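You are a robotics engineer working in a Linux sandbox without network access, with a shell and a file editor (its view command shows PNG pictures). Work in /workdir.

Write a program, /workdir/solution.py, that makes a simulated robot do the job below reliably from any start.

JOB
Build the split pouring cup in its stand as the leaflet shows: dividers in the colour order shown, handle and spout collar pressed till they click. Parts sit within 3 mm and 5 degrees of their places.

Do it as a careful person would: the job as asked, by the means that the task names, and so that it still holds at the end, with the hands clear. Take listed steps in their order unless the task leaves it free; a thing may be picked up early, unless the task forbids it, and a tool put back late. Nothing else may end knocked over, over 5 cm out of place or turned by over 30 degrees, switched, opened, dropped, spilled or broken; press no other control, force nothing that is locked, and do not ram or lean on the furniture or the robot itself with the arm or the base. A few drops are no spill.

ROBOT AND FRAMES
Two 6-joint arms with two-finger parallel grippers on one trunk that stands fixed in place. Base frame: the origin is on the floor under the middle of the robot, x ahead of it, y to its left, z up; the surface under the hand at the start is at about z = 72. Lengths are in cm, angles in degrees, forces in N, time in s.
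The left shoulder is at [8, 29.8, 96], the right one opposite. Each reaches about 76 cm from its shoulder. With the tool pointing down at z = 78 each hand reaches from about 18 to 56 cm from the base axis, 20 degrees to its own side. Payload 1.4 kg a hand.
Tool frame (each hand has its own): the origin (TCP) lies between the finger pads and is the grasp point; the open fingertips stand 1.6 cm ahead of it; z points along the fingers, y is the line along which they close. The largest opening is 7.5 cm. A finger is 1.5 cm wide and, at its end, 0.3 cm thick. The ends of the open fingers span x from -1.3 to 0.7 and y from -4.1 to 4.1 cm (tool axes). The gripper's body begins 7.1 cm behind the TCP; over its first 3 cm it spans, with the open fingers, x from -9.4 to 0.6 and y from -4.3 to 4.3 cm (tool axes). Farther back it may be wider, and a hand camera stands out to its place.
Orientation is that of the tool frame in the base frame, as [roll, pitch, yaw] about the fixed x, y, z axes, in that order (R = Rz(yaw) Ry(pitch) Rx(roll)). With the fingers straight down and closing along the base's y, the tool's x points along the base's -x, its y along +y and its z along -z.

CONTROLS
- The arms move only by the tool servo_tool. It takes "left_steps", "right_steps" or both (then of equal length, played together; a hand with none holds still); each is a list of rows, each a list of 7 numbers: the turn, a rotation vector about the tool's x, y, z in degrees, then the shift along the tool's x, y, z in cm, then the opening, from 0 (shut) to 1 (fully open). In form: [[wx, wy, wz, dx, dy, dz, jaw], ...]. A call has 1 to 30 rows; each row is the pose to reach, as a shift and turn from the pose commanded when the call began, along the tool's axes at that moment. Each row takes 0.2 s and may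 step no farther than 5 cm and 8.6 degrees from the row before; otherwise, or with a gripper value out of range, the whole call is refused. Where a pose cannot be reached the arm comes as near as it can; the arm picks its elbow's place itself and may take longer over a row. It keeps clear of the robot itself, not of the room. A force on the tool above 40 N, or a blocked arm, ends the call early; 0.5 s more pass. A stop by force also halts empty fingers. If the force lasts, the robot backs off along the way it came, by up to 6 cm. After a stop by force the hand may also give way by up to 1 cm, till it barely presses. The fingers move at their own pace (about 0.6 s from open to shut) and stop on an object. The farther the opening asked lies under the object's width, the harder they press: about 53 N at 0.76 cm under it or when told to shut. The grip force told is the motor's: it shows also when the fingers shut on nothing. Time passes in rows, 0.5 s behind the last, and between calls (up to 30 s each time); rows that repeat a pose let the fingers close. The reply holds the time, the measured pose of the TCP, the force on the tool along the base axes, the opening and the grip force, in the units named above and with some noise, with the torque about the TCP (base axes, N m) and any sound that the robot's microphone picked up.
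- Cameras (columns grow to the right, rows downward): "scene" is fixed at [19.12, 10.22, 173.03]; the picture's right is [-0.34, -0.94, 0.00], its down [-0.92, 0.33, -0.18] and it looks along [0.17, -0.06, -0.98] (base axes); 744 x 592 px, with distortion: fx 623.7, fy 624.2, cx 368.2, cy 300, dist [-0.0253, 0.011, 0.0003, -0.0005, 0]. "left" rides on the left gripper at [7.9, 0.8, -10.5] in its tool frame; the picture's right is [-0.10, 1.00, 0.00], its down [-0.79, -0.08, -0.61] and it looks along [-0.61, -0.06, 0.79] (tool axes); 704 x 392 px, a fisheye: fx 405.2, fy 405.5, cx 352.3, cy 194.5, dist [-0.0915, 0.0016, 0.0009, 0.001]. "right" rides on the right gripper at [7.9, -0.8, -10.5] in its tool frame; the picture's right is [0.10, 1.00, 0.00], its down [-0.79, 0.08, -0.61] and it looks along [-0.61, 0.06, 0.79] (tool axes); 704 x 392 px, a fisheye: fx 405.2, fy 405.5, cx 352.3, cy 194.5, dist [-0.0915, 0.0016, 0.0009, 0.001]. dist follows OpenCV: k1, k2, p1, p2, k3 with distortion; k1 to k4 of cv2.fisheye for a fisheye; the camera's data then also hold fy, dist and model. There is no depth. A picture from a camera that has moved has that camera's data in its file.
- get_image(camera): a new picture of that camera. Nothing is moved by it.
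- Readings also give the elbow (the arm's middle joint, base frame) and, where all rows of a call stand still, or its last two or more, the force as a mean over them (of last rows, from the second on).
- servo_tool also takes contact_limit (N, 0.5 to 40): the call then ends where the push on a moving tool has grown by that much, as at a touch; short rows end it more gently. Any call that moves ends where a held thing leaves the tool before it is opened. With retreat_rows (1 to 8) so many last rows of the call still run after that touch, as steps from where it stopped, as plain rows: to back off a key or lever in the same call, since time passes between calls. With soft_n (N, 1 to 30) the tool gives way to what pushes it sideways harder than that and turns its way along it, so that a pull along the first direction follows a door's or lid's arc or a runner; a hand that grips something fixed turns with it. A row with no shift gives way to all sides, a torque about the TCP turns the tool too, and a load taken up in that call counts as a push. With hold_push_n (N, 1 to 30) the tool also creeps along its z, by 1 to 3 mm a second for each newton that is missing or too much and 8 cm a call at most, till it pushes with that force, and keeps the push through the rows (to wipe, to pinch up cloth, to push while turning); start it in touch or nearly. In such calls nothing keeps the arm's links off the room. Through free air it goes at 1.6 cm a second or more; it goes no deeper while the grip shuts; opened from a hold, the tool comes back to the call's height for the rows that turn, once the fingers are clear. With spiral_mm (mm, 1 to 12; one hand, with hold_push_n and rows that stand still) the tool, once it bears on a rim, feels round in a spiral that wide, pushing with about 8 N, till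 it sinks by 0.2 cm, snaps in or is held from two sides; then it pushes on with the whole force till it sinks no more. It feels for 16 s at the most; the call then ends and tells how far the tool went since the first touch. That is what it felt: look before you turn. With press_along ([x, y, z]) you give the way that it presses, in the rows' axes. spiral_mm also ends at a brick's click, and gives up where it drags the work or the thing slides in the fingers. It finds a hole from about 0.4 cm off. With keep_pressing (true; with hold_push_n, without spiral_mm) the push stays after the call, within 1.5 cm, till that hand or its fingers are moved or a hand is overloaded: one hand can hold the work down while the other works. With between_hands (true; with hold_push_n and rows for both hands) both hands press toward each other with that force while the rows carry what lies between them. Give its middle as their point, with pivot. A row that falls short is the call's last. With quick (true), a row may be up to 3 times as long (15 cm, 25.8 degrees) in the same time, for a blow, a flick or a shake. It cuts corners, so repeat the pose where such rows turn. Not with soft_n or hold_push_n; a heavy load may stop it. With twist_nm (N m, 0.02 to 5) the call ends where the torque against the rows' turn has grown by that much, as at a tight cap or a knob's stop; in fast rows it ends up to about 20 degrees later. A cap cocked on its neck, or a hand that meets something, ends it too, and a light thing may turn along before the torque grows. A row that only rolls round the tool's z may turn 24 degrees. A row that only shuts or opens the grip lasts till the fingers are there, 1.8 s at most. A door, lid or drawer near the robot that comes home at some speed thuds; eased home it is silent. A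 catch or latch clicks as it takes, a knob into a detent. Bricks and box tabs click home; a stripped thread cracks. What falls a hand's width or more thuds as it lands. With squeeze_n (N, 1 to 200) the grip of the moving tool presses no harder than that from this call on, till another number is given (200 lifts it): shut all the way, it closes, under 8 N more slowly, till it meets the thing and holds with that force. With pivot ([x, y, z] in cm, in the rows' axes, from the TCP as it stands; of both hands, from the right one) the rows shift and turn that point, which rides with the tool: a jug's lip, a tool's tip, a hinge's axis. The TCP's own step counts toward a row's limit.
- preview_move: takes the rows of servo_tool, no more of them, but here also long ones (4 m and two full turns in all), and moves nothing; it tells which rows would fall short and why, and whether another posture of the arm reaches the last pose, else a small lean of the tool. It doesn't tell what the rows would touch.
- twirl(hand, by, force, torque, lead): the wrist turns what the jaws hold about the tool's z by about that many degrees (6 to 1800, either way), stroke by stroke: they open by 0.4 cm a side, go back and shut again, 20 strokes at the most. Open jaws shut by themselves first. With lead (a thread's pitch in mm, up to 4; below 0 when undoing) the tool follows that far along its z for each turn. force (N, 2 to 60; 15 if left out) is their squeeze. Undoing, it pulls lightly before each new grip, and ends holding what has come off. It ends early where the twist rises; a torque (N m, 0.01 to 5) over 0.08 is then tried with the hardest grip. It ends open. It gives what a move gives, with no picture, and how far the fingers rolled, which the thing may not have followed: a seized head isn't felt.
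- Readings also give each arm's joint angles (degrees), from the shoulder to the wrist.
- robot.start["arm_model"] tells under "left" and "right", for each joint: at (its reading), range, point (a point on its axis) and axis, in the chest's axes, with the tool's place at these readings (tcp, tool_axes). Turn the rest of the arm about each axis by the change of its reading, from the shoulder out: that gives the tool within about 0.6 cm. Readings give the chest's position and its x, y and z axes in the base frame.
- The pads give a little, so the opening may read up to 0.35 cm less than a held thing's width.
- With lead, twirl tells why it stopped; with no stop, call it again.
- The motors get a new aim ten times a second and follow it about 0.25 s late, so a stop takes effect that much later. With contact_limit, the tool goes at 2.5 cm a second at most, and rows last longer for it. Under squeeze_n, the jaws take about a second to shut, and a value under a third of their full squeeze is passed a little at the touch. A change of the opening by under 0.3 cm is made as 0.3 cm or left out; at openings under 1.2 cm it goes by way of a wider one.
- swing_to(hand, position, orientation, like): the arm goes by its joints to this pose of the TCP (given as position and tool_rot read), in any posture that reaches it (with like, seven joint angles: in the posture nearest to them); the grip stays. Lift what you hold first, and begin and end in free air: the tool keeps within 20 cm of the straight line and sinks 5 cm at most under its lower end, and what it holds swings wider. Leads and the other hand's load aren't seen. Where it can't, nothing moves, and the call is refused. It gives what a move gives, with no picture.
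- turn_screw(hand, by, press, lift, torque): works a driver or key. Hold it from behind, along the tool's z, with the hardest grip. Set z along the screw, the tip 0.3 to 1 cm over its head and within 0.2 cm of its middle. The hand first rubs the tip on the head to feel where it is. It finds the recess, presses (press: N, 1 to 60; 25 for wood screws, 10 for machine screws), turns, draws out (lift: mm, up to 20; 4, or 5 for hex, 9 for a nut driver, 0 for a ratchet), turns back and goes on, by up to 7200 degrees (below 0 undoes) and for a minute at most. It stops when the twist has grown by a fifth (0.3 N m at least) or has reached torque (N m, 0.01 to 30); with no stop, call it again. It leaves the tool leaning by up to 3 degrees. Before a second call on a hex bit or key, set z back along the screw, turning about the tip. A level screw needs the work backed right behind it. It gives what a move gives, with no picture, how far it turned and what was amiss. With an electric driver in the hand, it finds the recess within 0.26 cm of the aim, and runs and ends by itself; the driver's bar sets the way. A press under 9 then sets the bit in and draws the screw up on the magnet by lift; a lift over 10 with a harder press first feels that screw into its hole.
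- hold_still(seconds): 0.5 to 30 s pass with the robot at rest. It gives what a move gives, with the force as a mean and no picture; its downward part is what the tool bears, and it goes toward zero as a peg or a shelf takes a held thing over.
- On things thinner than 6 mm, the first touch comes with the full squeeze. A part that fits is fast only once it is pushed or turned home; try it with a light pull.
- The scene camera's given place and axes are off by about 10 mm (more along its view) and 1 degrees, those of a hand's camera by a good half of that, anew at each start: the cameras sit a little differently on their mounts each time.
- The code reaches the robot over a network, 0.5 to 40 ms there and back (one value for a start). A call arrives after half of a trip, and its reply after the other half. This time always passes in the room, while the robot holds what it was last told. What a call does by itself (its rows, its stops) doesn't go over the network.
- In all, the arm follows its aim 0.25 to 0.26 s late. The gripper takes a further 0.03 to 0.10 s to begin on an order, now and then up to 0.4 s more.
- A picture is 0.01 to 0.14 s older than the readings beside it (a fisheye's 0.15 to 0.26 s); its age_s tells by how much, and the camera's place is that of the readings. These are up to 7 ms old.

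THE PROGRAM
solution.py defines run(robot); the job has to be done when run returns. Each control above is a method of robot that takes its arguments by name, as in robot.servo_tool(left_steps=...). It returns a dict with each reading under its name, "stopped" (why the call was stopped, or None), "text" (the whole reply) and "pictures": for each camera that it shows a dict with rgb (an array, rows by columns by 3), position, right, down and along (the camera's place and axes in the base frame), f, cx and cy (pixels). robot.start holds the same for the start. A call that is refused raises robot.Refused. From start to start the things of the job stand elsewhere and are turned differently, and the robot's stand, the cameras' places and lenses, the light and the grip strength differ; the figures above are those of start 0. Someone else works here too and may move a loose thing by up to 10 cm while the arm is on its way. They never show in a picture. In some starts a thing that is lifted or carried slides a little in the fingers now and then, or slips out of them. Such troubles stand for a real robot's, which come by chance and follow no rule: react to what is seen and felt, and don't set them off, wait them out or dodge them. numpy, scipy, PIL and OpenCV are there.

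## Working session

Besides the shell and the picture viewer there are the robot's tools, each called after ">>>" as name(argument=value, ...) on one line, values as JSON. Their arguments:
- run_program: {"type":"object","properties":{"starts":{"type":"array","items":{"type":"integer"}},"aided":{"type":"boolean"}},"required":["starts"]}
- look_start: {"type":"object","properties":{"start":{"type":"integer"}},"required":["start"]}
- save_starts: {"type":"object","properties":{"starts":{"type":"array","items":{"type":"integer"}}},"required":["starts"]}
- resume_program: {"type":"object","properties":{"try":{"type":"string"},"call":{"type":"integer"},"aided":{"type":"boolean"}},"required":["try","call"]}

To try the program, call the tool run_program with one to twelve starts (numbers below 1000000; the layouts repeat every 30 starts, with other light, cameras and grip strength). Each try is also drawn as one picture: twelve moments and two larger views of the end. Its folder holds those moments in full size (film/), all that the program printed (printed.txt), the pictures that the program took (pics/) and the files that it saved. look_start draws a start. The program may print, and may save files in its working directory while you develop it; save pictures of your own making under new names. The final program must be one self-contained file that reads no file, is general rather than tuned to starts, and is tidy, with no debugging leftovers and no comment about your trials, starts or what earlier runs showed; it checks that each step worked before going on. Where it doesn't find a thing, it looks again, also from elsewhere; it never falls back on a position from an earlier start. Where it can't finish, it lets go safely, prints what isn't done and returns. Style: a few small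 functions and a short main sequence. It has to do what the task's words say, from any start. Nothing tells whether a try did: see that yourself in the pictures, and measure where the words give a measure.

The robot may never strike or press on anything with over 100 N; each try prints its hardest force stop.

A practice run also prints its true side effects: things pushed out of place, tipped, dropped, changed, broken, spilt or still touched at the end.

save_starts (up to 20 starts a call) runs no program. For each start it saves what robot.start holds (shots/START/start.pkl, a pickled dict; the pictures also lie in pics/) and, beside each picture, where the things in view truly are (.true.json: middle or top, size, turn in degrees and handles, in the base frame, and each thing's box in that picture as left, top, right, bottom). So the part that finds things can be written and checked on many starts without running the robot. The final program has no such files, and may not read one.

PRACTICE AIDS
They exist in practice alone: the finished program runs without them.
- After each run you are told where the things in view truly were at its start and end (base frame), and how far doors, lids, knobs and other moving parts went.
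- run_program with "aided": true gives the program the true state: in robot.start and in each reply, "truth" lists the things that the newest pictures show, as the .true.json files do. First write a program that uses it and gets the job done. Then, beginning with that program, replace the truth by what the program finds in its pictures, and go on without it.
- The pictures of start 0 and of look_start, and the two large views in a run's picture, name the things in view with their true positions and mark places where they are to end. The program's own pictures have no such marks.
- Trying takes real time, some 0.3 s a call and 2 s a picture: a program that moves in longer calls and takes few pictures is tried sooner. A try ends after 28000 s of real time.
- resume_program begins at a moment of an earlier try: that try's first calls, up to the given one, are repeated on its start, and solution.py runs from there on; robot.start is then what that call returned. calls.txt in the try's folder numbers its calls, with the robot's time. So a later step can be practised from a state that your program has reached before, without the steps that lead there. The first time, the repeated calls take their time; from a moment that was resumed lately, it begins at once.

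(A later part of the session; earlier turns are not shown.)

```bash
cd /workdir; cat src/a_geometry.py src/b_models.py src/c_vision.py
```

```text
import contextlib
import functools
import itertools

import cv2
import numpy as np
from numpy.linalg import inv, norm
from scipy.optimize import least_squares
from scipy.sparse.csgraph import dijkstra
from scipy.spatial import ConvexHull
from scipy.spatial.transform import Rotation


# ---------------------------------------------------------------- geometry
# Poses are 4x4 matrices. A twist is a shift (cm) and a rotation vector (degrees).

SKEW = np.cross(np.eye(3), np.eye(3)[:, None]).reshape(3, 9)


def frame(position, axes):
    T = np.zeros(np.broadcast_shapes(np.shape(position)[:-1], axes.shape[:-2]) + (4, 4))
    T[..., :3, :3], T[..., :3, 3], T[..., 3, 3] = axes, position, 1
    return T


def pose(position=(0, 0, 0), rotation=(0, 0, 0)):
    vector = np.radians(rotation)
    cross = (vector @ SKEW).reshape(vector.shape[:-1] + (3, 3))
    angle = norm(vector, axis=-1)[..., None, None] + 1e-12
    return frame(position, np.eye(3) + np.sin(angle) / angle * cross + (1 - np.cos(angle)) / angle ** 2 * cross @ cross)


def turned(axis, angle):
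    return pose(rotation=np.multiply.outer(angle, np.eye(3)[axis]))


def raised(height):
    return pose(np.multiply.outer(height, (0, 0, 1)))


def moved(twist):
    return pose(twist[..., :3], twist[..., 3:])


def twist_of(T):
    return np.concatenate([T[..., :3, 3], Rotation.from_matrix(T[..., :3, :3]).as_rotvec(degrees=True)], -1)


def apply(T, points):
    shift = T[:3, 3] if T.ndim == 2 else T[..., None, :3, 3]
    return np.asarray(points, T.dtype) @ T[..., :3, :3].swapaxes(-1, -2) + shift


def yaw_of(T):
    return np.degrees(np.arctan2(T[..., 1, 0] - T[..., 0, 1], T[..., 0, 0] + T[..., 1, 1]))


def upright(T, pivot):
    """The pose T, set level about a point given in its own frame."""
    return pose(apply(T, pivot), (0, 0, yaw_of(T))) @ pose(-pivot)


def between(a, b, shares):
    """Poses along the straight way from a to b."""
    way = np.multiply.outer(shares, twist_of(inv(a) @ b))
    return a @ moved(way)


def unit(v):
    return v / (norm(v, axis=-1, keepdims=True) + 1e-12)


def spread(shift, angle):
    """Covariance of a twist with these standard deviations."""
    return np.diag(np.r_[np.ones(3) * shift, np.ones(3) * angle] ** 2)


def carried(cov, T):
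    """Covariance of a twist, given in the frame that T maps from, in the frame it maps to."""
    A = np.kron(np.eye(2), T[:3, :3])
    A[:3, 3:] = np.radians(np.cross(T[:3, 3], T[:3, :3].T).T)
    return A @ cov @ A.T


def box(x0, x1, y0, y1, z0, z1):
    return np.array(list(itertools.product((x0, x1), (y0, y1), (z0, z1))), float)


def mirrored(axis, *solids):
    return [s * np.where(np.arange(3) == axis, k, 1) for s in solids for k in (1, -1)]


class Shape:
    """A union of convex solids, with points along its edges."""

    def __init__(self, solids, tint=None, step=0.35):
        self.solids, self.tint = solids, tint
        planes, points, ways = [], [], []
        for corners in solids:
            hull = ConvexHull(corners)
            faces = hull.equations
            planes.append(faces[np.unique(faces.round(4) + 0, axis=0, return_index=True)[1]])
            for (i, k), j in np.ndenumerate(hull.neighbors):
                if j > i and faces[i, :3] @ faces[j, :3] < 0.985:
                    a, b = corners[np.delete(hull.simplices[i], k)]
                    n = max(1, round(norm(b - a) / step))
                    points += [a + (b - a) * (t + 0.5) / n for t in range(n)]
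                    ways += [unit(b - a)] * n
        most = max(map(len, planes))
        self.planes = np.array([np.resize(p, (most, 4)) for p in planes], np.float32)
        points, ways = np.array(points), np.array(ways)
        u = unit(np.cross(ways, [0.31, 0.57, 0.76]))
        ring = [np.cos(a) * u + np.sin(a) * np.cross(ways, u) for a in np.arange(24) * np.pi / 12]
        inside = sum(self.distance(points + 0.03 * r) < 1e-5 for r in ring)
        real = (inside != 12) & (inside < 22)
        self.points, self.ways = points[real], ways[real]
        self.corners = np.unique(np.vstack(solids), axis=0)
        self.probes = np.vstack([self.corners, self.points[::max(1, round(1.2 / step))]])
        self.centre = (self.corners.min(0) + self.corners.max(0)) / 2
        self.radius = norm(self.corners - self.centre, axis=1).max()

    def heights(self, points):
        flat = self.planes.reshape(-1, 4)
        values = flat[:, :3] @ np.float32(points).reshape(-1, 3).T + flat[:, 3:]
        return values.reshape(*self.planes.shape[:2], -1)

    def distance(self, points):
        """Lower bound of each point's distance from the shape; negative inside."""
        return self.heights(points).max(1).min(0)

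    def hides(self, points, eye, grow=-0.01):
        a, b = self.heights(points) - grow, self.heights(eye) - grow
        crossing = a / (a - b + 1e-9)
        enter = np.where(a > b, crossing, 0).max(1)
        leave = np.where(a <= b, crossing, 1).min(1)
        return (np.maximum(enter, 0) < np.minimum(leave, 1)).any(0)


def clearance(parts, obstacles, most=5.0):
    """The least distance, up to a bound, of parts from obstacles. Both are (shape, pose); a part has many poses."""
    least = np.full(len(parts[0][1]), most)
    for (shape, places), (other, place) in itertools.product(parts, obstacles):
        relative = np.float32(inv(place) @ places)
        close = np.flatnonzero((other.distance(apply(relative, [shape.centre])) < shape.radius + most) & (least > 0))
        for near in (close[k:k + 300] for k in range(0, len(close), 300)):
            for a, b, T in ((shape, other, relative[near]), (other, shape, inv(relative[near]))):
                least[near] = np.minimum(least[near], b.distance(apply(T, a.probes)).reshape(len(near), -1).min(1))
    return least
# ---------------------------------------------------------------- shapes (cm)

GREY = (0.03, -0.04)  # tints are logarithms of red and blue over green; this one lies between shade and sunlight
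FINGER = ((1.6, -0.29, 0.34), (0.5, -1.64, 0.52), (-1.2, -3.2, 0.87), (-2.8, -4.63, 1.57),
          (-4.0, -6.16, 2.08), (-4.91, -8.45, 2.43), (-6.2, -9.4, 2.43))  # z, back, thickness


@functools.lru_cache(None)
def fingers(width):
    cuts = [[(x, y + width / 2, z) for x in (0.67, back) for y in (0.075 - 0.059 * z, thick)]
            for z, back, thick in FINGER]
    return Shape(mirrored(1, *(np.array(a + b) for a, b in zip(cuts, cuts[1:]))), GREY, 0.25)


PALM = Shape([box(-9.4, 0.5, -4.6, 4.6, -10, -5.2)], step=9)
HAND = Shape([box(-9.4, 0.7, -4.7, 4.7, -10.5, -5.6), box(-7.8, -1, -3.4, 3.4, -21, -10.5),
              box(0.7, 7.5, -1.3, 1.3, -12.2, -10.3), box(6.8, 9.8, -2, 2, -12.6, -9.5)], step=2)
UPPER_ARM_SHAPE = Shape([box(-4.5, 4.5, -4.5, 4.5, 8, 30)], step=4)
FOREARM_SHAPE = Shape([box(-4, 4, -4, 4, 8, 29)], step=4)
WRIST_SHAPE = Shape([box(-8.5, 3.5, -3.5, 3.5, -3, 11)], step=4)


def prism(corners, z0, z1):
    return np.array([(x, y, z) for x, y in corners for z in (z0, z1)], float)


def make_body():
    walls = (mirrored(0, box(5.75, 6, -2.7, 2.7, 0.17, 8.5)) + mirrored(1, box(-5.75, 5.75, 2.45, 2.7, 0.17, 8.5))
             + [box(-5.75, 5.75, -2.45, 2.45, 0.17, 0.42)])
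    socket = mirrored(0, box(0.88, 1.13, -3.96, -2.7, 4, 6.58)) + [box(-0.88, 0.88, -3.96, -3.71, 4, 6.58)]
    return Shape(walls + socket, GREY)


def make_collar():
    ring = ([box(-6.25, 6.25, -2.95, -2.73, 0, 2.31), box(-6.25, 6.25, 2.73, 2.95, 0, 1.06)]
            + mirrored(0, box(6.02, 6.25, -2.73, 2.95, 0, 2.31), box(5.74, 6.02, -2.73, 2.73, 0.8, 1.06))
            + mirrored(1, box(-5.74, 5.74, 2.44, 2.73, 0.8, 1.06)))
    wing = np.vstack([prism([(6.25, 2.95), (6.1, 2.77)], 0.8, 2.31), prism([(1.69, 6.1), (1.3, 6.1)], 1.78, 2.79)])
    tray = np.vstack([prism([(6.02, 2.95), (-6.02, 2.95)], 0.8, 1.06), prism([(1.3, 6.1), (-1.3, 6.1)], 1.78, 2.06)])
    return Shape(ring + mirrored(0, wing) + [tray], SLATE)


def bevelled(bevel, *bounds):
    return np.vstack([box(*(bounds + bevel * np.repeat(1 - axis, 2) * np.tile((1, -1), 3))) for axis in np.eye(3)])


def make_handle():
    peg = np.vstack([box(-0.8, 0.8, -0.4, 0.4, 0.3, 2.4), box(-0.62, 0.62, -0.22, 0.22, 0, 0)])
    return Shape([peg, bevelled(0.14, -0.8, 0.8, -4.6, 0.4, 2.4, 3.38),
                  bevelled(0.18, -0.8, 0.8, -4.6, -3.4, -2.6, 2.5)], SLATE, 0.3)


def make_divider(tint):
    plate = np.vstack([box(-0.15, 0.15, -2.35, 2.35, 0.4, 7.9), box(-0.05, 0.05, -1.95, 1.95, 0, 0)])
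    return Shape([plate, box(-0.15, 0.15, -1.3, 1.3, 7.9, 9.9)], tint)


SLATE, WOOD = (-0.19, 0.1), (0.19, -0.27)
TINTS = {'teal': (-1.15, 0.04), 'blue': (-0.7, 0.6), 'red': (1.15, -0.18), 'yellow': (0.2, -1.3), 'purple': (0.34, 0.68)}
SHAPES = {
    'body': make_body(),
    'collar': make_collar(),
    'stand': Shape([box(-7.6, 7.6, -4.26, 4.26, 0, 0.85), box(-6.7, 6.7, 2.83, 3.42, 0.85, 3.9)] + mirrored(
        0, box(6.18, 6.7, -3.38, 2.83, 0.85, 2.3), box(3.54, 6.18, -3.38, -2.84, 0.85, 2.3)), GREY),
    'holder': Shape([box(-11.8, 11.8, -3.6, 3.6, 0, 2.56), box(8.12, 10.48, 1.28, 2.92, 2.56, 8.2)], WOOD),
    'handle': make_handle(),
    'leaflet': Shape([np.array([(x, y, z) for x in (-21, 21) for y, z in ((0, 0), (14, 26.5), (19, 0))])], GREY, 1),
    **{colour: make_divider(tint) for colour, tint in TINTS.items()},
}

SHEET = turned(0, 62)  # the leaflet's face, and on it the outlines of its bolder drawings
PRINT = Shape([apply(SHEET, prism(outline, -0.05, 0)) for outline in (
    [(-19.4, 18.3), (-17.1, 21.3), (-11, 19.5), (-10.5, 17.9), (-12.6, 15.9)],
    [(-8.4, 22.2), (-6.5, 23.2), (-1.5, 21.8), (-1.6, 17.5), (-8.3, 17.5)],
    [(-9.5, 16.3), (-8.3, 17.5), (-1.6, 17.5), (-0.4, 16.8), (-2.5, 14.2)],
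    [(-7, 10.6), (-4, 12.2), (-1, 12.4), (2.1, 9.8), (2, 4.8), (-6.8, 5.2)],
    [(-8.4, 3.9), (-6.8, 5.2), (2, 4.8), (3.4, 4.3), (0.6, 1.2)],
    [(7, 3.8), (7, 10.1), (18.2, 10.1), (18.2, 3.8)],
    [(12.1, 1.1), (13.2, 1.1), (13.2, 3.8), (12.1, 3.8)],
    [(-19.3, 27.3), (7.4, 27.3), (7.4, 29.1), (-19.3, 29.1)])], GREY, 0.8)
SWATCHES = apply(SHEET, [[(3.35 + 0.85 * k, 21.5 - 0.2 * k + up, 0) for up in (-0.6, 0, 0.6)]
                         + [(1.12 * k - 4.5, 10.5 - 0.34 * k + up, 0) for up in (-0.2, 0.2)] for k in range(5)])

TABLE = 72.0
FURNITURE = [(Shape([box(0, 130, -70, 90, -5, 0)], step=200), raised(TABLE)),
             (Shape([box(-17, 16.5, -45, 45, 81.5, 88.5)], step=5), np.eye(4))]  # the table and the robot's chest
GROUND = (-38, -23.5), (15, 11)  # the bare table top, in the frame of the stand
SLOTS = [pose((x, 0, 0.6)) for x in (-9.8, -6.2, -2.6, 1.0, 4.6)]  # in the holder
TAB = np.array([(0, y, z) for y in (-0.7, 0, 0.7) for z in (8.6, 9.4)])  # points on a divider's top
POST = pose((9.3, 2.1, 5.65))
HALF_SPACE = Shape([box(-150, 150, 0, 50, -80, 80)], step=400)
UNSEEN = [(Shape([box(17, 130, -70, 90, 0, 27)], step=200), raised(TABLE))] + [
    (HALF_SPACE, turned(2, heading - 90) @ pose((0, 61, 100))) for heading in (-45, 0, 45)]  # until looked at
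PATCH = Shape([box(x - 1, x + 1, y - 1, y + 1, 0, 6) for x in (-11, 0, 11) for y in (-11, 0, 11)], step=2)
LEVELS = {'stand': TABLE + 0.3, 'holder': TABLE, 'body': TABLE, 'collar': TABLE, 'leaflet': TABLE}
BODY_SEAT, HANDLE_SEAT, COLLAR_SEAT = raised(0.85), pose((0, -3.2, 4.18)), raised(7.7)
ENTRIES = {'body': 1.45, 'handle': 2.4, 'collar': 0.8, **dict.fromkeys(TINTS, 8.08)}  # how far a part goes in
WEIGHTS = {'body': 1.3, 'collar': 0.25}  # N
GROOVES = [pose((1.9 * k, 0, 0.42)) for k in range(-2, 3)]
# ---------------------------------------------------------------- vision

class Picture:
    """A fisheye picture of a hand camera."""

    def __init__(self, data, arm):
        self.arm, self.reading = arm, arm.reading
        self.rgb = np.float32(data['rgb'])
        self.size = np.array(self.rgb.shape[1::-1])
        self.focal = np.array([data['f'], data['fy']], np.float32)
        self.centre = np.array([data['cx'], data['cy']], np.float32)
        self.lens = np.float32(data['dist'])
        self.light = cv2.GaussianBlur((self.rgb / 128) ** 2.2, (0, 0), 0.5)
        logs = np.log(cv2.GaussianBlur(self.rgb, (0, 0), 0.9) + 8)
        chroma = logs[..., ::2] - logs[..., 1:2]
        grey = norm(chroma, axis=2) < np.percentile(norm(chroma, axis=2), 60)
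        self.chroma = chroma - np.median(chroma[grey], axis=0)
        self.blockers, self.around, self.maps = [], [], {}

    @property
    def tool(self):
        return self.arm.forward(self.reading + self.arm.offsets)

    def project(self, points):
        r = np.hypot(points[..., 0], points[..., 1]) + 1e-9
        angle = np.arctan2(r, points[..., 2])
        bent = angle * (1 + angle ** 2 * np.polyval(self.lens[::-1], angle ** 2))
        return points[..., :2] * (bent / r)[..., None] * self.focal + self.centre

    def likeness(self, tint):
        """How well each pixel matches a colour, from 0 to 1."""
        if tint is None:
            return np.ones(self.rgb.shape[:2], np.float32)
        if tint not in self.maps:
            off = self.chroma - np.float32(tint)
            along = off @ np.float32(unit(np.array(tint)))
            across = ((off ** 2).sum(2) - along ** 2) / (0.08 + 0.2 * norm(tint)) ** 2
            along /= max(0.6 * norm(tint) + 0.03, 0.13)
            self.maps[tint] = np.exp(-0.5 * (across ** 2 + along ** 4)).astype(np.float32)
        return self.maps[tint]

    def edge_maps(self, tint):
        """For twelve directions, at half size: how near an edge of a thing of that colour is."""
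        if ('edges', tint) not in self.maps:
            soft = cv2.GaussianBlur(self.rgb, (0, 0), 1.2)
            gx, gy = cv2.Sobel(soft, -1, 1, 0) / 8, cv2.Sobel(soft, -1, 0, 1) / 8
            xx, xy, yy = (cv2.GaussianBlur(p.mean(2), (0, 0), 1) for p in (gx * gx, gx * gy, gy * gy))
            strength = 1 - np.exp(-(np.hypot(xx - yy, 2 * xy) ** 0.5 - 0.5).clip(0) / 2)
            strength *= cv2.dilate(self.likeness(tint), np.ones((5, 5)))
            strength, angle = strength[::2, ::2], 0.5 * np.arctan2(2 * xy, xx - yy)[::2, ::2]
            maps = np.array([
                cv2.GaussianBlur(cv2.dilate(strength * np.cos(angle - a) ** 16, np.ones((3, 3))), (0, 0), 1.3)
                for a in np.float32(np.arange(12) * np.pi / 12)])
            self.maps['edges', tint] = np.pad(maps - maps.mean(0), ((0, 0), (1, 1), (1, 1)))
        return self.maps['edges', tint]

    def visible(self, shape, T, blockers=()):
        """Indices of the shape's edge points in plain view; T maps it into the camera's frame."""
        points = apply(T, shape.points)
        pixels = self.project(points)
        seen = np.flatnonzero((points[:, 2] > 1) & ((pixels > 3) & (pixels < self.size - 4)).all(1))
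        seen = seen[self.unhidden(points[seen], [b for b in [*self.blockers, *blockers] if b[0] is not shape])]
        return seen[~shape.hides(shape.points[seen], inv(T)[:3, 3])]

    def unhidden(self, points, blockers):
        seen = np.arange(len(points))
        for shape, place in blockers:
            back = inv(place)
            seen = seen[~shape.hides(apply(back, points[seen]), back[:3, 3], 0.08)]
        return seen

    def outline(self, shape, T, seen):
        """Pixels and normals of these edge points."""
        pixels = self.project(apply(T, shape.points[seen]))
        along = unit(self.project(apply(T, shape.points[seen] + 0.01 * shape.ways[seen])) - pixels)
        return pixels, along[:, ::-1] * [-1, 1]

    def sides(self, shape, T, seen):
        """Whether the shape's colour is to be expected on either side of these edge points."""
        if shape.tint == GREY:
            return np.zeros((2, len(seen), 1), bool)
        eye = inv(T)[:3, 3]
        rays = shape.points[seen] - eye
        across = unit(np.cross(rays, shape.ways[seen])) * 0.3 / self.focal[0]
        return np.array([shape.hides(eye + 90 * (unit(rays) + k * across), eye, 0) for k in (-1, 1)])[..., None]

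    def edges(self, pixels, normals, reach, likeness, sides):
        """Offsets and strengths of the clearest edges met along each normal."""
        steps = np.arange(-reach - 2, reach + 2.1, 0.5)
        sideways = np.arange(-4, 5, 2)[:, None] * normals[:, None, None, ::-1] * [1, -1]
        grid = pixels[:, None, None] + steps[:, None, None] * normals[:, None, None] + sideways
        grid = np.float32(grid).reshape(len(pixels), -1, 2)
        light, match = (
            cv2.remap(image, grid, None, cv2.INTER_CUBIC, borderMode=cv2.BORDER_REPLICATE)
            .reshape(len(pixels), len(steps), 5, -1).mean(2) for image in (self.light, likeness))
        slope = norm(light[:, 2:] - light[:, :-2], axis=2)
        a, b, c = slope[:, 2:-4], slope[:, 3:-3], slope[:, 4:-2]
        contrast = 34 * b / (light[:, 4:-4].max(2).clip(0) + 0.01) ** 0.55
        strength = (1 - np.exp(-(contrast - 0.7).clip(0) / 2.5)) * (b >= a) * (b > c)
        match = np.array([match[:, :-8, 0], match[:, 8:, 0]]).clip(0, 1)
        strength *= np.where(sides.any(0), np.where(sides, match, 1 - 0.6 * match).min(0), match.max(0))
        offsets = steps[4:-4] + 0.25 * (a - c) / np.minimum(a - 2 * b + c, -1e-6)
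        best = np.argsort(-strength, axis=1)[:, :2 + int(reach) // 2]
        return np.take_along_axis(offsets, best, 1), np.take_along_axis(strength, best, 1)


def linearise(picture, shape, T, blockers, reach):
    """Edge offsets round the shape's outline, and how a twist of the shape changes them."""
    seen = picture.visible(shape, T, blockers)
    if len(seen) < 4:
        return np.zeros((1, 6)), np.zeros((1, 2 + int(reach) // 2)), np.zeros((1, 2 + int(reach) // 2))
    pixels, normals = picture.outline(shape, T, seen)
    shifted = [picture.project(apply(T @ moved(d), shape.points[seen])) for d in 0.01 * np.eye(6)]
    slopes = np.stack([((s - pixels) * normals).sum(1) / 0.01 for s in shifted], 1)
    return (slopes, *picture.edges(pixels, normals, reach, picture.likeness(shape.tint), picture.sides(shape, T, seen)))


def align(slopes, offsets, strengths, starts, mean, cov, widths):
    """Lets each starting twist settle on the edges; gives the best one, its information and score."""
    prior, x = inv(cov), starts
    outer = (slopes[:, :, None] * slopes[:, None, :]).reshape(len(slopes), -1)
    for width in widths:
        pull = strengths * np.exp(-0.5 * ((offsets - (x @ slopes.T)[..., None]) / width) ** 2)
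        share = pull / (pull.sum(2, keepdims=True) + 0.3) / (2 * width) ** 2
        info = (share.sum(2) @ outer).reshape(-1, 6, 6)
        x = np.linalg.solve(info + prior, ((share * offsets).sum(2) @ slopes + prior @ mean)[..., None])[..., 0]
    support = pull.max(2).sum(1)
    best = np.argmax(support - (((x - mean) @ prior) * (x - mean)).sum(1))
    return x[best], info[best] + prior, support[best]


class Sighting:
    """A fitted pose, its covariance, and how many of the edge points in view bear it out."""

    def __init__(self, T, cov, support=0.0, count=0):
        self.T, self.cov, self.support, self.count, self.score = T, cov, support, count, support / max(count, 20)


def fit(shape, views, guess, cov, start=None):
    """Fits a shape to pictures. A view is (picture, map from the guess's frame to the camera, blockers)."""
    T, random = guess if start is None else start, np.random.default_rng(0)
    for reach, tries, widths in ((9, 40, (2.5, 2, 2, 1.5, 1.5, 1.2, 1, 1)), (4, 12, (1.5, 1.2, 1, 1, 0.8, 0.8)),
                                 (2, 1, (0.8, 0.7, 0.7, 0.7))):
        parts = [linearise(picture, shape, to_camera @ T, blockers, reach) for picture, to_camera, blockers in views]
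        slopes, offsets, strengths = (np.vstack(p) for p in zip(*parts))
        near = inv(inv(cov) + slopes.T @ slopes / len(slopes) * 20 / reach ** 2)
        starts = random.multivariate_normal(np.zeros(6), near, tries) * (np.arange(tries) > 0)[:, None]
        x, info, support = align(slopes, offsets, strengths, starts, twist_of(inv(T) @ guess), cov, widths)
        T = T @ moved(x)
    return Sighting(T, inv(info), support, len(slopes))


def rank(shape, view, T, moves):
    """A rough score for each of many small moves of the shape from the pose T."""
    picture, to_camera, blockers = view
    seen = picture.visible(shape, to_camera @ T, blockers)
    if len(seen) < 10:
        return np.zeros(len(moves))
    some = seen[::1 + len(seen) // 120]
    normals = picture.outline(shape, to_camera @ T, some)[1]
    channel = np.round(np.arctan2(normals[:, 1], normals[:, 0]) * 12 / np.pi).astype(int) % 12
    points = apply(np.float32(to_camera @ T @ moves), shape.points[some])
    maps = picture.edge_maps(shape.tint)
    cells = (picture.project(points) / 2 + 1.5).astype(int).clip(0, np.array(maps.shape[:0:-1]) - 1)
    return maps[channel, cells[..., 1], cells[..., 0]].mean(1) * len(seen) ** 0.5


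def scatter(cov, count, seed=0):
    twists = np.random.default_rng(seed).multivariate_normal(np.zeros(6), cov, count)
    return moved(twists * (np.arange(count) > 0)[:, None])


def locate(shape, views, guess, cov, tries=4):
    """Like fit, for a guess that may be off by many pixels."""
    moves, found = scatter(cov * 1.5, 5000), []
    for k in np.argsort(-sum(rank(shape, view, guess, moves) for view in views))[:tries]:
        T = guess @ moves[k]
        for seed, shrink in enumerate((0.2, 0.05)):
            closer = scatter(cov * shrink, 600, seed)
            T = T @ closer[np.argmax(sum(rank(shape, view, T, closer) for view in views))]
        found.append(fit(shape, views, guess, cov, start=T))
    return max(found, key=lambda sighting: sighting.support)


def search(shape, view, near, radius, yaws):
    """The likeliest poses of a shape that stands on the table within a radius of a place."""
    picture, to_camera, _ = view
    cells = np.arange(-(radius // 8), radius // 8 + 1) * 8
    grid = pose([(x, y, 0) for x in np.arange(-6, 6.1) for y in np.arange(-6, 6.1) if np.hypot(x, y) < 5.7])
    rough = []
    for x, y in itertools.product(near[0] + cells, near[1] + cells):
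        middle = apply(to_camera, (x, y, TABLE + shape.centre[2]))
        if norm(middle) < 70 and (abs(picture.project(middle) / picture.size - 0.5) < 0.55).all():
            for T in pose((x, y, TABLE)) @ turned(2, yaws):
                scores = rank(shape, view, T, grid)
                rough.append((scores.max(), T @ grid[scores.argmax()]))
    distinct = []
    for _, T in sorted(rough, key=lambda r: -r[0])[:80]:
        if all(norm(twist_of(inv(T) @ other) / [3, 3, 3, 20, 20, 20]) > 1 for other in distinct):
            distinct.append(T)
    found = [locate(shape, [view], T, spread((0.8, 0.8, 1), (2.5, 2.5, 4)), 1) for T in distinct[:8]]
    return sorted(found, key=lambda sighting: -sighting.support * sighting.score)
```

```bash
cd /workdir; cat src/d_arm.py src/e_bench.py
```

```text
# ---------------------------------------------------------------- arms
# Joints: heading, shoulder, elbow, wrist pitch, wrist yaw, roll (degrees).

UPPER_ARM, FOREARM, ELBOW_BEND, WRIST_LINK = 26.4, 25.22, 13.76, 7.39
WRIST = np.array([-4.4, 0, -16.62])
LINKS = np.array([(0, 0, 0), (2, 0, 0), (0, 0, UPPER_ARM), (0, 0, FOREARM), (0, 0, WRIST_LINK), (0, 0, 0)])
AXES = np.array([(0, 0, 1), (0, 1, 0), (0, 1, 0), (0, 1, 0), (-1, 0, 0), (0, 0, -1)])
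LOWEST, HIGHEST = np.array([-110, -40, 30, -70, -65, -115]), np.array([110, 105, 150, 76, 65, 115])
FRICTION = np.array([0.26, 0.87, 0.62, 0.65, 0.47, 0.42])  # degrees by which a joint trails its command
CREEP = np.array([0.15, 0.07, 0.22, 0.55, 0.18, 0.22])  # in a move this short it trails by half as much
EASE = 1 - np.array([[0.8], [0.6], [0.4], [0.2], [0], [0]]) ** 2  # the last step is drawn out, so as not to overshoot
STIFFNESS = np.radians([8000, 8000, 8000, 1000, 1000, 1000])  # N cm per degree
DOWN = turned(1, 180)
REST = np.array([0, -10, 95, 65, 0, 0])
OPENING = 7.5
MOUNTS = {'left': pose((7.95, 0.78, -10.48), (-28.45, -31.38, 91.78)),
          'right': pose((7.95, -0.78, -10.48), (-30.6, -27.7, 81.05))}


class Trouble(Exception):
    """A step did not work out."""


class Failure(Exception):
    """The job cannot be finished."""


def chain(base, joints):
    """The pose of each link, and last of the tool."""
    links = [pose(base)]
    for offset, axis, angle in zip(LINKS, AXES, np.moveaxis(joints + [0, 0, -ELBOW_BEND, ELBOW_BEND, 0, 0], -1, 0)):
        links.append(links[-1] @ pose(offset, np.multiply.outer(angle, axis)))
    return links[1:] + [links[-1] @ pose(-WRIST)]


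def inverse(base, T):
    """Joint angles for tool poses. Out of reach, the elbow angle falls below its limit."""
    wrist = T[..., :3, 3] + T[..., :3, :3] @ WRIST - base
    heading = np.arctan2(wrist[..., 1], wrist[..., 0])
    c, s, M = np.cos(heading)[..., None], np.sin(heading)[..., None], T[..., :3, :3] * [-1, 1, -1]
    out, side = c * M[..., 0, :] + s * M[..., 1, :], c * M[..., 1, :] - s * M[..., 0, :]
    pitch = np.arctan2(out[..., 2], M[..., 2, 2]) + np.pi
    r = np.hypot(wrist[..., 0], wrist[..., 1]) - LINKS[1, 0] - WRIST_LINK * np.sin(pitch)
    z = wrist[..., 2] - WRIST_LINK * np.cos(pitch)
    cosine = (r ** 2 + z ** 2 - UPPER_ARM ** 2 - FOREARM ** 2) / (2 * UPPER_ARM * FOREARM)
    bend = np.arccos(cosine.clip(-1, 1)) - (cosine - 1).clip(0)
    shoulder = np.arctan2(r, z) - np.arctan2(FOREARM * np.sin(bend), UPPER_ARM + FOREARM * np.cos(bend))
    elbow = bend + np.radians(ELBOW_BEND)
    return np.degrees(np.stack([heading, shoulder, elbow, pitch - shoulder - elbow,
                                -np.arcsin(side[..., 2].clip(-1, 1)), np.arctan2(side[..., 0], side[..., 1])], -1))


def slack(joints):
    """Degrees left to the nearest joint limit."""
    return np.minimum(joints - LOWEST, HIGHEST - joints).min(-1)


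class Arm:
    """One arm, driven by joint angles that allow for its friction and for the errors of its readings."""

    def __init__(self, robot, side):
        self.robot, self.side = robot, side
        self.base = np.array([6, 30 if side == 'left' else -30, 96])
        self.offsets = np.zeros(6)
        self.jaw, self.held, self.grip, self.clicked = OPENING, None, None, False
        self.note(robot.start)
        self.command = self.reading
        self.mount = self.find_mount(Picture(robot.start['pictures'][side], self))
        self.look(robot.start)

    def note(self, reply):
        self.text, self.width = reply['text'], reply[self.side + '_width']
        self.clicked |= 'snap' in self.text
        axes = Rotation.from_euler('xyz', reply[self.side + '_tool_rot'], degrees=True).as_matrix()
        self.reading = inverse(self.base, frame(reply[self.side + '_position'], axes))

    def find_mount(self, picture):
        """How the camera sits, from the open fingers in its picture."""
        guess = inv(MOUNTS[self.side])
        views = [(picture, np.eye(4), [(PALM, guess)])]
        return inv(locate(fingers(OPENING), views, guess, carried(spread(0.5, 0.4), inv(guess))).T)

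    @property
    def joints(self):
        return self.reading + self.offsets

    @property
    def tool(self):
        return self.forward(self.joints)

    @property
    def empty(self):
        return self.width < max(0.04, self.grasp.thickness - 0.7)

    def forward(self, joints):
        return chain(self.base, joints)[-1]

    def solve(self, T):
        return inverse(self.base, T)

    def hand(self, T, width=None):
        """The shapes that ride with the tool, and their poses."""
        parts = [(HAND, T), (fingers(round(self.width if width is None else width, 1)), T)]
        return parts + [(SHAPES[self.held], T @ inv(self.grip))] if self.held else parts

    def bulk(self, joints=None, width=None):
        links = chain(self.base, self.joints if joints is None else joints)
        return self.hand(links[-1], width) + list(zip((UPPER_ARM_SHAPE, FOREARM_SHAPE, WRIST_SHAPE), links[1:]))

    def send(self, commands, **options):
        """Plays rows of joint commands. Gives the reason of a stop, if there was one."""
        ends = np.array([self.command, *commands])
        tools = self.forward(ends)
        counts = 1 + norm(twist_of(inv(tools[:-1]) @ tools[1:]) / [4.5, 4.5, 4.5, 8, 8, 8], axis=1).astype(int)
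        commands = np.vstack([np.linspace(a, b, n + 1)[1:] for a, b, n in zip(ends, ends[1:], counts)])
        for rows in np.split(commands, range(30, len(commands), 30)):
            steps = twist_of(inv(self.forward(self.command)) @ self.forward(rows))
            steps = [[*step[3:], *step[:3], self.jaw / OPENING] for step in steps.tolist()]
            reply = self.robot.servo_tool(**{self.side + '_steps': steps}, **options)
            self.note(reply)
            stopped = reply['stopped'] or ('out of reach' if 'out of reach' in self.text else None)
            self.command = self.reading if stopped else rows[-1]
            if self.held and self.empty:
                raise Trouble(f'the {self.held} has slipped out')
            if stopped:
                return stopped

    def bearing(self, joints, force, point):
        """How far the commands must lie beyond the joint angles for a force at a point."""
        links = np.array(chain(self.base, joints)[:6])
        axes = (links[:, :3, :3] @ AXES[..., None])[..., 0]
        return np.cross(axes, point - links[:, :3, 3]) @ force / STIFFNESS

    def load(self, path):
        """The same for the weight of the held part, along a path."""
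        if self.held not in WEIGHTS:
            return 0
        centres = apply(self.forward(path) @ inv(self.grip), [SHAPES[self.held].centre])[:, 0]
        return np.array([self.bearing(joints, (0, 0, WEIGHTS[self.held]), at) for joints, at in zip(path, centres)])

    def follow(self, path, free=True, extra=0.0, **options):
        """Goes through joint angles. What it misses in free air corrects its account of what has been commanded."""
        move = path[-1] - self.joints
        way = move / (abs(move) + CREEP)
        commands = np.vstack([self.command, path - self.offsets + way * FRICTION + self.load(path) + extra])
        stopped = self.send([*commands[1:-1], *(commands[-2] + EASE * (commands[-1] - commands[-2]))], **options)
        if free and not stopped:
            self.command = self.command - 0.32 * (path[-1] - self.joints).clip(-1, 1) * abs(way)
        if free and (stopped or norm(twist_of(inv(self.tool) @ self.forward(path[-1])) / np.repeat((2.2, 6), 3)) > 1):
            self.send([self.reading])
            raise Trouble(f'the {self.side} arm was held up')
        return stopped

    def shares(self, a, b, pace):
        """Eased steps from one set of joint angles to another, of about so many cm a row at the most."""
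        tools = self.forward(np.linspace(a, b, 9))
        steps = twist_of(inv(tools[:-1]) @ tools[1:])
        count = int(11 * max(norm(steps[:, :3], axis=1).max(), norm(steps[:, 3:], axis=1).max() / 1.8) / pace) + 1
        even = np.arange(1, count + 1) / count
        return even - 0.35 * np.sin(2 * np.pi * even) / (2 * np.pi)

    def swing(self, joints):
        pace = 3.0 if min(joints[2], self.joints[2]) > 35 else 1.5  # a straight arm takes its own friction for a push
        self.follow(self.joints + self.shares(self.joints, joints, pace)[:, None] * (joints - self.joints))

    def line(self, T, pace=1.5, **options):
        path = self.solve(between(self.tool, T, self.shares(self.joints, self.solve(T), pace)))
        if slack(path).min() < -8:
            raise Trouble(f'the {self.side} arm cannot reach')
        return self.follow(path, **options)

    def settle(self, T, tolerance=0.1, point=(0, 0, 0)):
        """Corrects until a point that rides with the tool is where the pose T puts it."""
        for attempt in range(12):
            self.line(T)
            error = norm((apply(self.tool, point) - apply(T, point)) * [1, 1, 0.5])
            if error < tolerance + 0.04 * max(attempt - 4, 0):
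                return
            if error > 0.7 and attempt > 3:
                break
        raise Trouble(f'the {self.side} arm does not get to its place')

    def coax(self, T, point=(0, 0, 0), pace=1.5):
        """Like settle, where the tool may touch something: it insists a little on joints that keep falling short."""
        extra, short = np.zeros(6), np.zeros(6)
        for attempt in range(6):
            self.line(T, pace, free=False, extra=extra)
            if norm(apply(self.tool, point) - apply(T, point)) < 0.15 + 0.04 * attempt:
                return
            before, short = short, self.solve(T) - self.joints
            extra = (extra + 0.6 * np.median([before, short, np.zeros(6)], axis=0)).clip(-0.7, 0.7)

    def set_jaw(self, width, **options):
        self.jaw = width
        self.send([self.command] * 3, **options)

    def look(self, reply=None):
        self.picture = Picture((reply or self.robot.get_image(camera=self.side))['pictures'][self.side], self)
        self.picture.blockers = [(fingers(round(self.width, 1)), inv(self.mount)), (PALM, inv(self.mount))]
        return self.picture
# ---------------------------------------------------------------- the bench

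class Bench:
    """Where the things are, and how the two arms move among them and look at them."""

    def __init__(self, robot):
        self.arms = [Arm(robot, 'left'), Arm(robot, 'right')]
        self.random = np.random.default_rng(0)
        self.seats = {}  # name: (the thing it sits in or None, its pose there)
        self.tracks = {}  # name: its sightings since it last moved, as (arm, joint readings, pose seen from the tool)
        self.history = []  # all tracks of things on the table
        self.furniture, self.unseen = list(FURNITURE), []  # both are kept clear of
        self.ground, self.refound = None, None  # the frame of the bare table top; the thing last searched for anew
        self.homes, self.tried = {}, []  # the parts' poses in the holder; (arm, grasp) used on the present part

    def other(self, arm):
        return self.arms[arm is self.arms[0]]

    def place(self, name):
        parent, T = self.seats[name]
        return self.place(parent) @ T if parent else T

    def put(self, name, T, parent=None):
        self.seats[name] = parent, T
        self.tracks[name] = []
        if name in LEVELS and not parent:
            self.history.append((name, self.tracks[name]))

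    def root(self, name):
        """The thing on the table that the part is, or sits in."""
        parent = self.seats.get(name, [None])[0]
        return self.root(parent) if parent else name

    def children(self, name):
        return [other for other, (parent, _) in self.seats.items() if parent == name]

    def ensemble(self, name):
        """The shape by which a thing is known from afar: with all that sits in it."""
        solids = [apply(self.seats[child][1], solid) for child in self.children(name) for solid in SHAPES[child].solids]
        return Shape(SHAPES[name].solids + solids, step=0.9) if solids else PRINT if name == 'leaflet' else SHAPES[name]

    def things(self, *without):
        return [(SHAPES[name], self.place(name)) for name in self.seats
                if name not in without and self.root(name) in self.seats]

    def obstacles(self, arm):
        return self.things() + self.furniture + self.unseen + self.other(arm).bulk()

    def look(self, arm):
        picture = arm.look()
        picture.around = self.other(arm).bulk()
        return picture

    def view(self, picture, *without):
        to_camera = inv(picture.tool @ picture.arm.mount)
        return picture, to_camera, [(shape, to_camera @ T) for shape, T in self.things(*without) + picture.around]

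    def doubt(self, picture, T):
        """Covariance of where a thing at the pose T shows, from the errors of the arm's readings."""
        count = sum(seer is picture.arm for _, track in self.history for seer, _, _ in track)
        return carried(spread(0.35, 0.8 + 3 / (1 + count)), inv(T) @ picture.tool)

    def sight(self, picture, name, shift=0.3, angle=1.0, least=0.28):
        """Fits a thing near where it should be, and remembers what was seen."""
        guess = self.place(name)
        cov = self.doubt(picture, guess) + spread((shift, shift, 0.3), (0.3, 0.3, angle))
        found = locate(SHAPES[name], [self.view(picture, name)], guess, cov)
        if found.score < max(least, 0.42 * (name == 'body')) or found.support < 10 / least or norm((found.T - guess)[:2, 3]) > 2.5:
            return None
        self.record(name, [(picture, found)])
        return found

    def record(self, name, sightings):
        self.tracks[name] += [(picture.arm, picture.reading, inv(picture.tool) @ found.T) for picture, found in sightings]
        self.calibrate()
        self.shift(name, upright(sightings[-1][0].tool @ self.tracks[name][-1][2], SHAPES[name].centre))

    def shift(self, name, T):
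        parent = self.seats[name][0]
        self.seats[name] = parent, inv(self.place(parent)) @ T if parent else T

    def calibrate(self):
        """Finds the errors of the joint readings: each thing stands level, and in one place from every side."""
        tracks = [(name, track) for name, track in self.history if track]
        arms, readings, seen = zip(*(sighting for _, track in tracks for sighting in track))
        sides, readings, seen = np.array([self.arms.index(arm) for arm in arms]), np.array(readings), np.array(seen)
        bases = np.array([arm.base for arm in arms])
        groups = np.repeat(np.arange(len(tracks)), [len(track) for _, track in tracks])
        levels, firsts = np.array([LEVELS[name] for name, _ in tracks])[groups], np.searchsorted(groups, groups)
        mean = (groups[:, None] == groups) / np.bincount(groups)[groups, None]
        noise = (norm(seen[:, :3, 3] - MOUNTS['left'][:3, 3], axis=1, keepdims=True) / 24).clip(1) ** 1.5

        def errors(offsets):
            places = chain(bases, readings + offsets.reshape(2, 6)[sides])[-1] @ seen
            flat = np.c_[places[:, :2, 3] / 0.25, yaw_of(inv(places[firsts]) @ places) / 0.6]
            misses = np.c_[flat - mean @ flat, (places[:, 2, 3] - levels) / 0.3, np.degrees(places[:, 2, :2]) / 0.6]
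            return np.r_[offsets / np.tile([0.5, 0.7, 0.7, 2.5, 2.5, 2.5], 2), np.arcsinh(misses / noise).ravel()]

        best = least_squares(errors, np.r_[self.arms[0].offsets, self.arms[1].offsets], ftol=1e-3).x
        self.arms[0].offsets, self.arms[1].offsets = best[:6], best[6:]

    def make_room(self, arm, joints):
        """Sends the other arm to rest if it is near any of these sets of joint angles."""
        other = self.other(arm)
        if not other.held and clearance(arm.bulk(joints), other.bulk()).min() < 3 and not self.go(other, REST):
            self.go(arm, REST)
            self.go(other, REST)

    def route(self, arm, goal):
        """A short way to these joint angles that keeps clear of everything, or None."""
        ends, obstacles = np.array([arm.joints, goal]), self.obstacles(arm)
        tools, room = arm.forward(ends), clearance(arm.bulk(ends), obstacles)

        def clear(path):
            gone = norm(arm.forward(path)[:, None, :3, 3] - tools[:, :3, 3], axis=2)
            return clearance(arm.bulk(path), obstacles, 3.0) >= (room - 0.15 * abs(room) + 0.15 * gone).min(1).clip(None, 3)

        size = self.random.uniform(2, 24, (70, 2))
        shifts = self.random.normal((0, 0, 0.6), (0.3, 0.3, 0.35), (70, 2, 3)) * size[..., None]
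        near = arm.solve(pose(shifts) @ tools @ raised(-self.random.uniform(0, size / 2))).reshape(-1, 6)
        far = self.random.dirichlet((0.6, 0.6, 0.6), 100) @ [*ends, REST] + self.random.normal(0, 12, (100, 6))
        stops = np.clip(np.vstack([near, far]), LOWEST + 3, HIGHEST - 3)
        stops = np.vstack([ends, stops[clear(stops)]])
        lengths, checked = norm((stops[:, None] - stops) * [1, 1, 1, 0.5, 0.5, 0.3], axis=2) + 12, set()
        for _ in range(500):
            before, way = dijkstra(lengths, indices=1, return_predecessors=True)[1], [0]
            if before[0] < 0:
                return None
            while way[-1] != 1:
                way.append(before[way[-1]])
            for a, b in set(zip(way, way[1:])) - checked:
                checked.add((a, b))
                if not clear(np.linspace(stops[a], stops[b], 2 + int(abs(stops[a] - stops[b]).max() / 2.5))).all():
                    lengths[a, b] = lengths[b, a] = np.inf
            if np.isfinite(lengths[way[:-1], way[1:]]).all():
                return stops[way[1:]]

    def go(self, arm, goal):
        """Moves the arm to these joint angles if there is a clear way, and tells whether there was."""
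        route = self.route(arm, goal)
        for joints in [] if route is None else route:
            arm.swing(joints)
        return route is not None

    def travel(self, arm, goal):
        """Like go, but the other arm has to give way if need be."""
        if slack(goal) < -4:
            raise Trouble(f'the {arm.side} arm cannot reach')
        self.make_room(arm, goal[None])
        other = self.other(arm)
        if not (self.go(arm, goal) or not other.held and self.go(other, REST) and self.go(arm, goal)):
            raise Trouble(f'there is no clear way for the {arm.side} arm')

    def viewpoint(self, arm, subjects, reach, apart=None, busy=()):
        """Joint angles from which the camera has a good view of the subjects, each a (shape, pose)."""
        centre = np.mean([apply(T, shape.centre) for shape, T in subjects], 0)
        az, tilt, far, roll, up, side = self.random.uniform(
            (0, 15, reach[0], 0, -20, -25), (360, 72, reach[1], 360, 3, 25), (30000, 6)).T
        cameras = (pose(centre) @ turned(2, az) @ turned(1, 180 - tilt) @ raised(-far)
                   @ turned(2, roll) @ turned(0, up) @ turned(1, side))
        tools = cameras @ inv(arm.mount)
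        joints, ways = arm.solve(tools), unit(cameras[:, :3, 3] - centre)
        merit = -0.8 * np.log(far) - abs(joints - arm.joints).max(1) / 500
        if apart is not None:
            merit += 1.2 * norm(np.cross(ways, unit(apart - centre)), axis=1).clip(0, 0.8)
        usable = np.flatnonzero(slack(joints) > 4)[:700]
        usable = usable[clearance(arm.bulk(joints[usable]), self.obstacles(arm) + list(busy)) > 3.2]
        if not len(usable):
            raise Trouble('there is no room for the camera')
        usable = usable[np.argsort(-merit[usable] - self.random.normal(0, 0.2, len(usable)))[:90]]
        scene = {id(shape): (shape, T) for shape, T in self.things() + self.other(arm).bulk() + subjects}
        for k in usable:
            to_camera = inv(cameras[k])
            blockers = [(shape, to_camera @ T) for shape, T in [*scene.values(), *arm.hand(tools[k])[2:]]]
            merit[k] += 2.5 * np.mean([np.log(3 + len(arm.picture.visible(shape, to_camera @ T, blockers)))
                                       for shape, T in subjects])
        return joints[usable[np.argmax(merit[usable])]]

    def peer(self, arm, subjects, reach=(17, 30), **wishes):
        """Takes a picture of the subjects from a good viewpoint."""
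        for farther in (0, 6, 12, 20):
            try:
                self.travel(arm, self.viewpoint(arm, subjects, (reach[0] + farther / 2, reach[1] + farther), **wishes))
                return self.look(arm)
            except Trouble:
                continue
        raise Trouble(f'the {arm.side} camera finds no place to look from')

    def glance(self, shape, T, reach=(28, 55)):
        """A picture by one of the free hands, and rather the nearer one."""
        arm = min((arm for arm in self.arms if not arm.held),
                  key=lambda arm: norm(arm.base - T[:3, 3]) + self.random.normal(0, 8))
        return self.peer(arm, [(shape, T)], reach=reach, apart=(arm.tool @ arm.mount)[:3, 3])

    def check_hold(self, arm):
        """Finds how the part sits in the fingers."""
        guess, cov = inv(arm.grip), spread((0.3, 0.1, 0.3), (2, 3, 2))
        if arm.held in TINTS:  # a flat plate can only slide along the pads
            guess = moved(twist_of(guess @ arm.grasp.T) * (1, 0, 1, 0, 1, 0)) @ inv(arm.grasp.T)
            cov = spread((0.3, 0.05, 0.3), (0.5, 3, 0.5))
        found = locate(SHAPES[arm.held], [(arm.look(), inv(arm.mount), ())], guess, carried(cov, inv(guess)))
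        if found.score < 0.25:
            raise Trouble(f'the {arm.held} is not in the hand')
        arm.grip = inv(found.T)

    def compare(self, picture, name, target, guess, cov, least=0.28):
        """The twist, with its covariance, by which a part stands off its guessed pose on the target; None if unseen."""
        found = self.sight(picture, target, least=least)
        if found:
            to_camera = inv(picture.arm.mount) @ self.tracks[target][-1][2]
            part = locate(SHAPES[name], [(picture, to_camera, self.view(picture)[2])], guess, cov)
            off = twist_of(inv(guess) @ part.T)
            if part.score > 0.24 and part.support > 12 and off @ inv(cov) @ off < 40:
                noise = spread(0.03, (0.2, 0.2, 3 if name in TINTS else 0.2))
                return off, part.cov + carried(found.cov, inv(part.T)) + noise

    def measure(self, eye, name, target, guess, cov, count, busy=()):
        """The pose of a part on the target, from so many new viewpoints or, for 0, from where the camera is."""
        place = self.place(target)
        subjects, found, apart = [(SHAPES[name], place @ guess), (SHAPES[target], place)], [(np.zeros(6), cov)], None
        for attempt in range(5):
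            picture = self.peer(eye, subjects, apart=apart, busy=busy) if count or attempt else self.look(eye)
            apart = (eye.tool @ eye.mount)[:3, 3]
            found += filter(None, [self.compare(picture, name, target, guess, 2 * cov)])
            if len(found) > max(count, 1):
                return guess @ moved(np.linalg.solve(sum(inv(c) for _, c in found), sum(inv(c) @ x for x, c in found)))
        raise Trouble(f'the {name} is not to be seen at the {target}')

    def observe(self, arm, target, busy, count):
        """The other hand watches how the held part stands to the target; both poses are corrected."""
        guess = inv(self.place(target)) @ arm.tool @ inv(arm.grip)
        cov = carried(spread(0.4, (0.8, 2, 0.8)), arm.grip) if count else spread(0.1, 0.4)
        place = self.place(target)
        relative = self.measure(self.other(arm), arm.held, target, guess, cov, count, busy)
        place = pose(arm.tool[:3, 3] - (place @ relative @ arm.grip)[:3, 3]) @ place
        self.shift(target, place)
        arm.grip = inv(place @ relative) @ arm.tool
```

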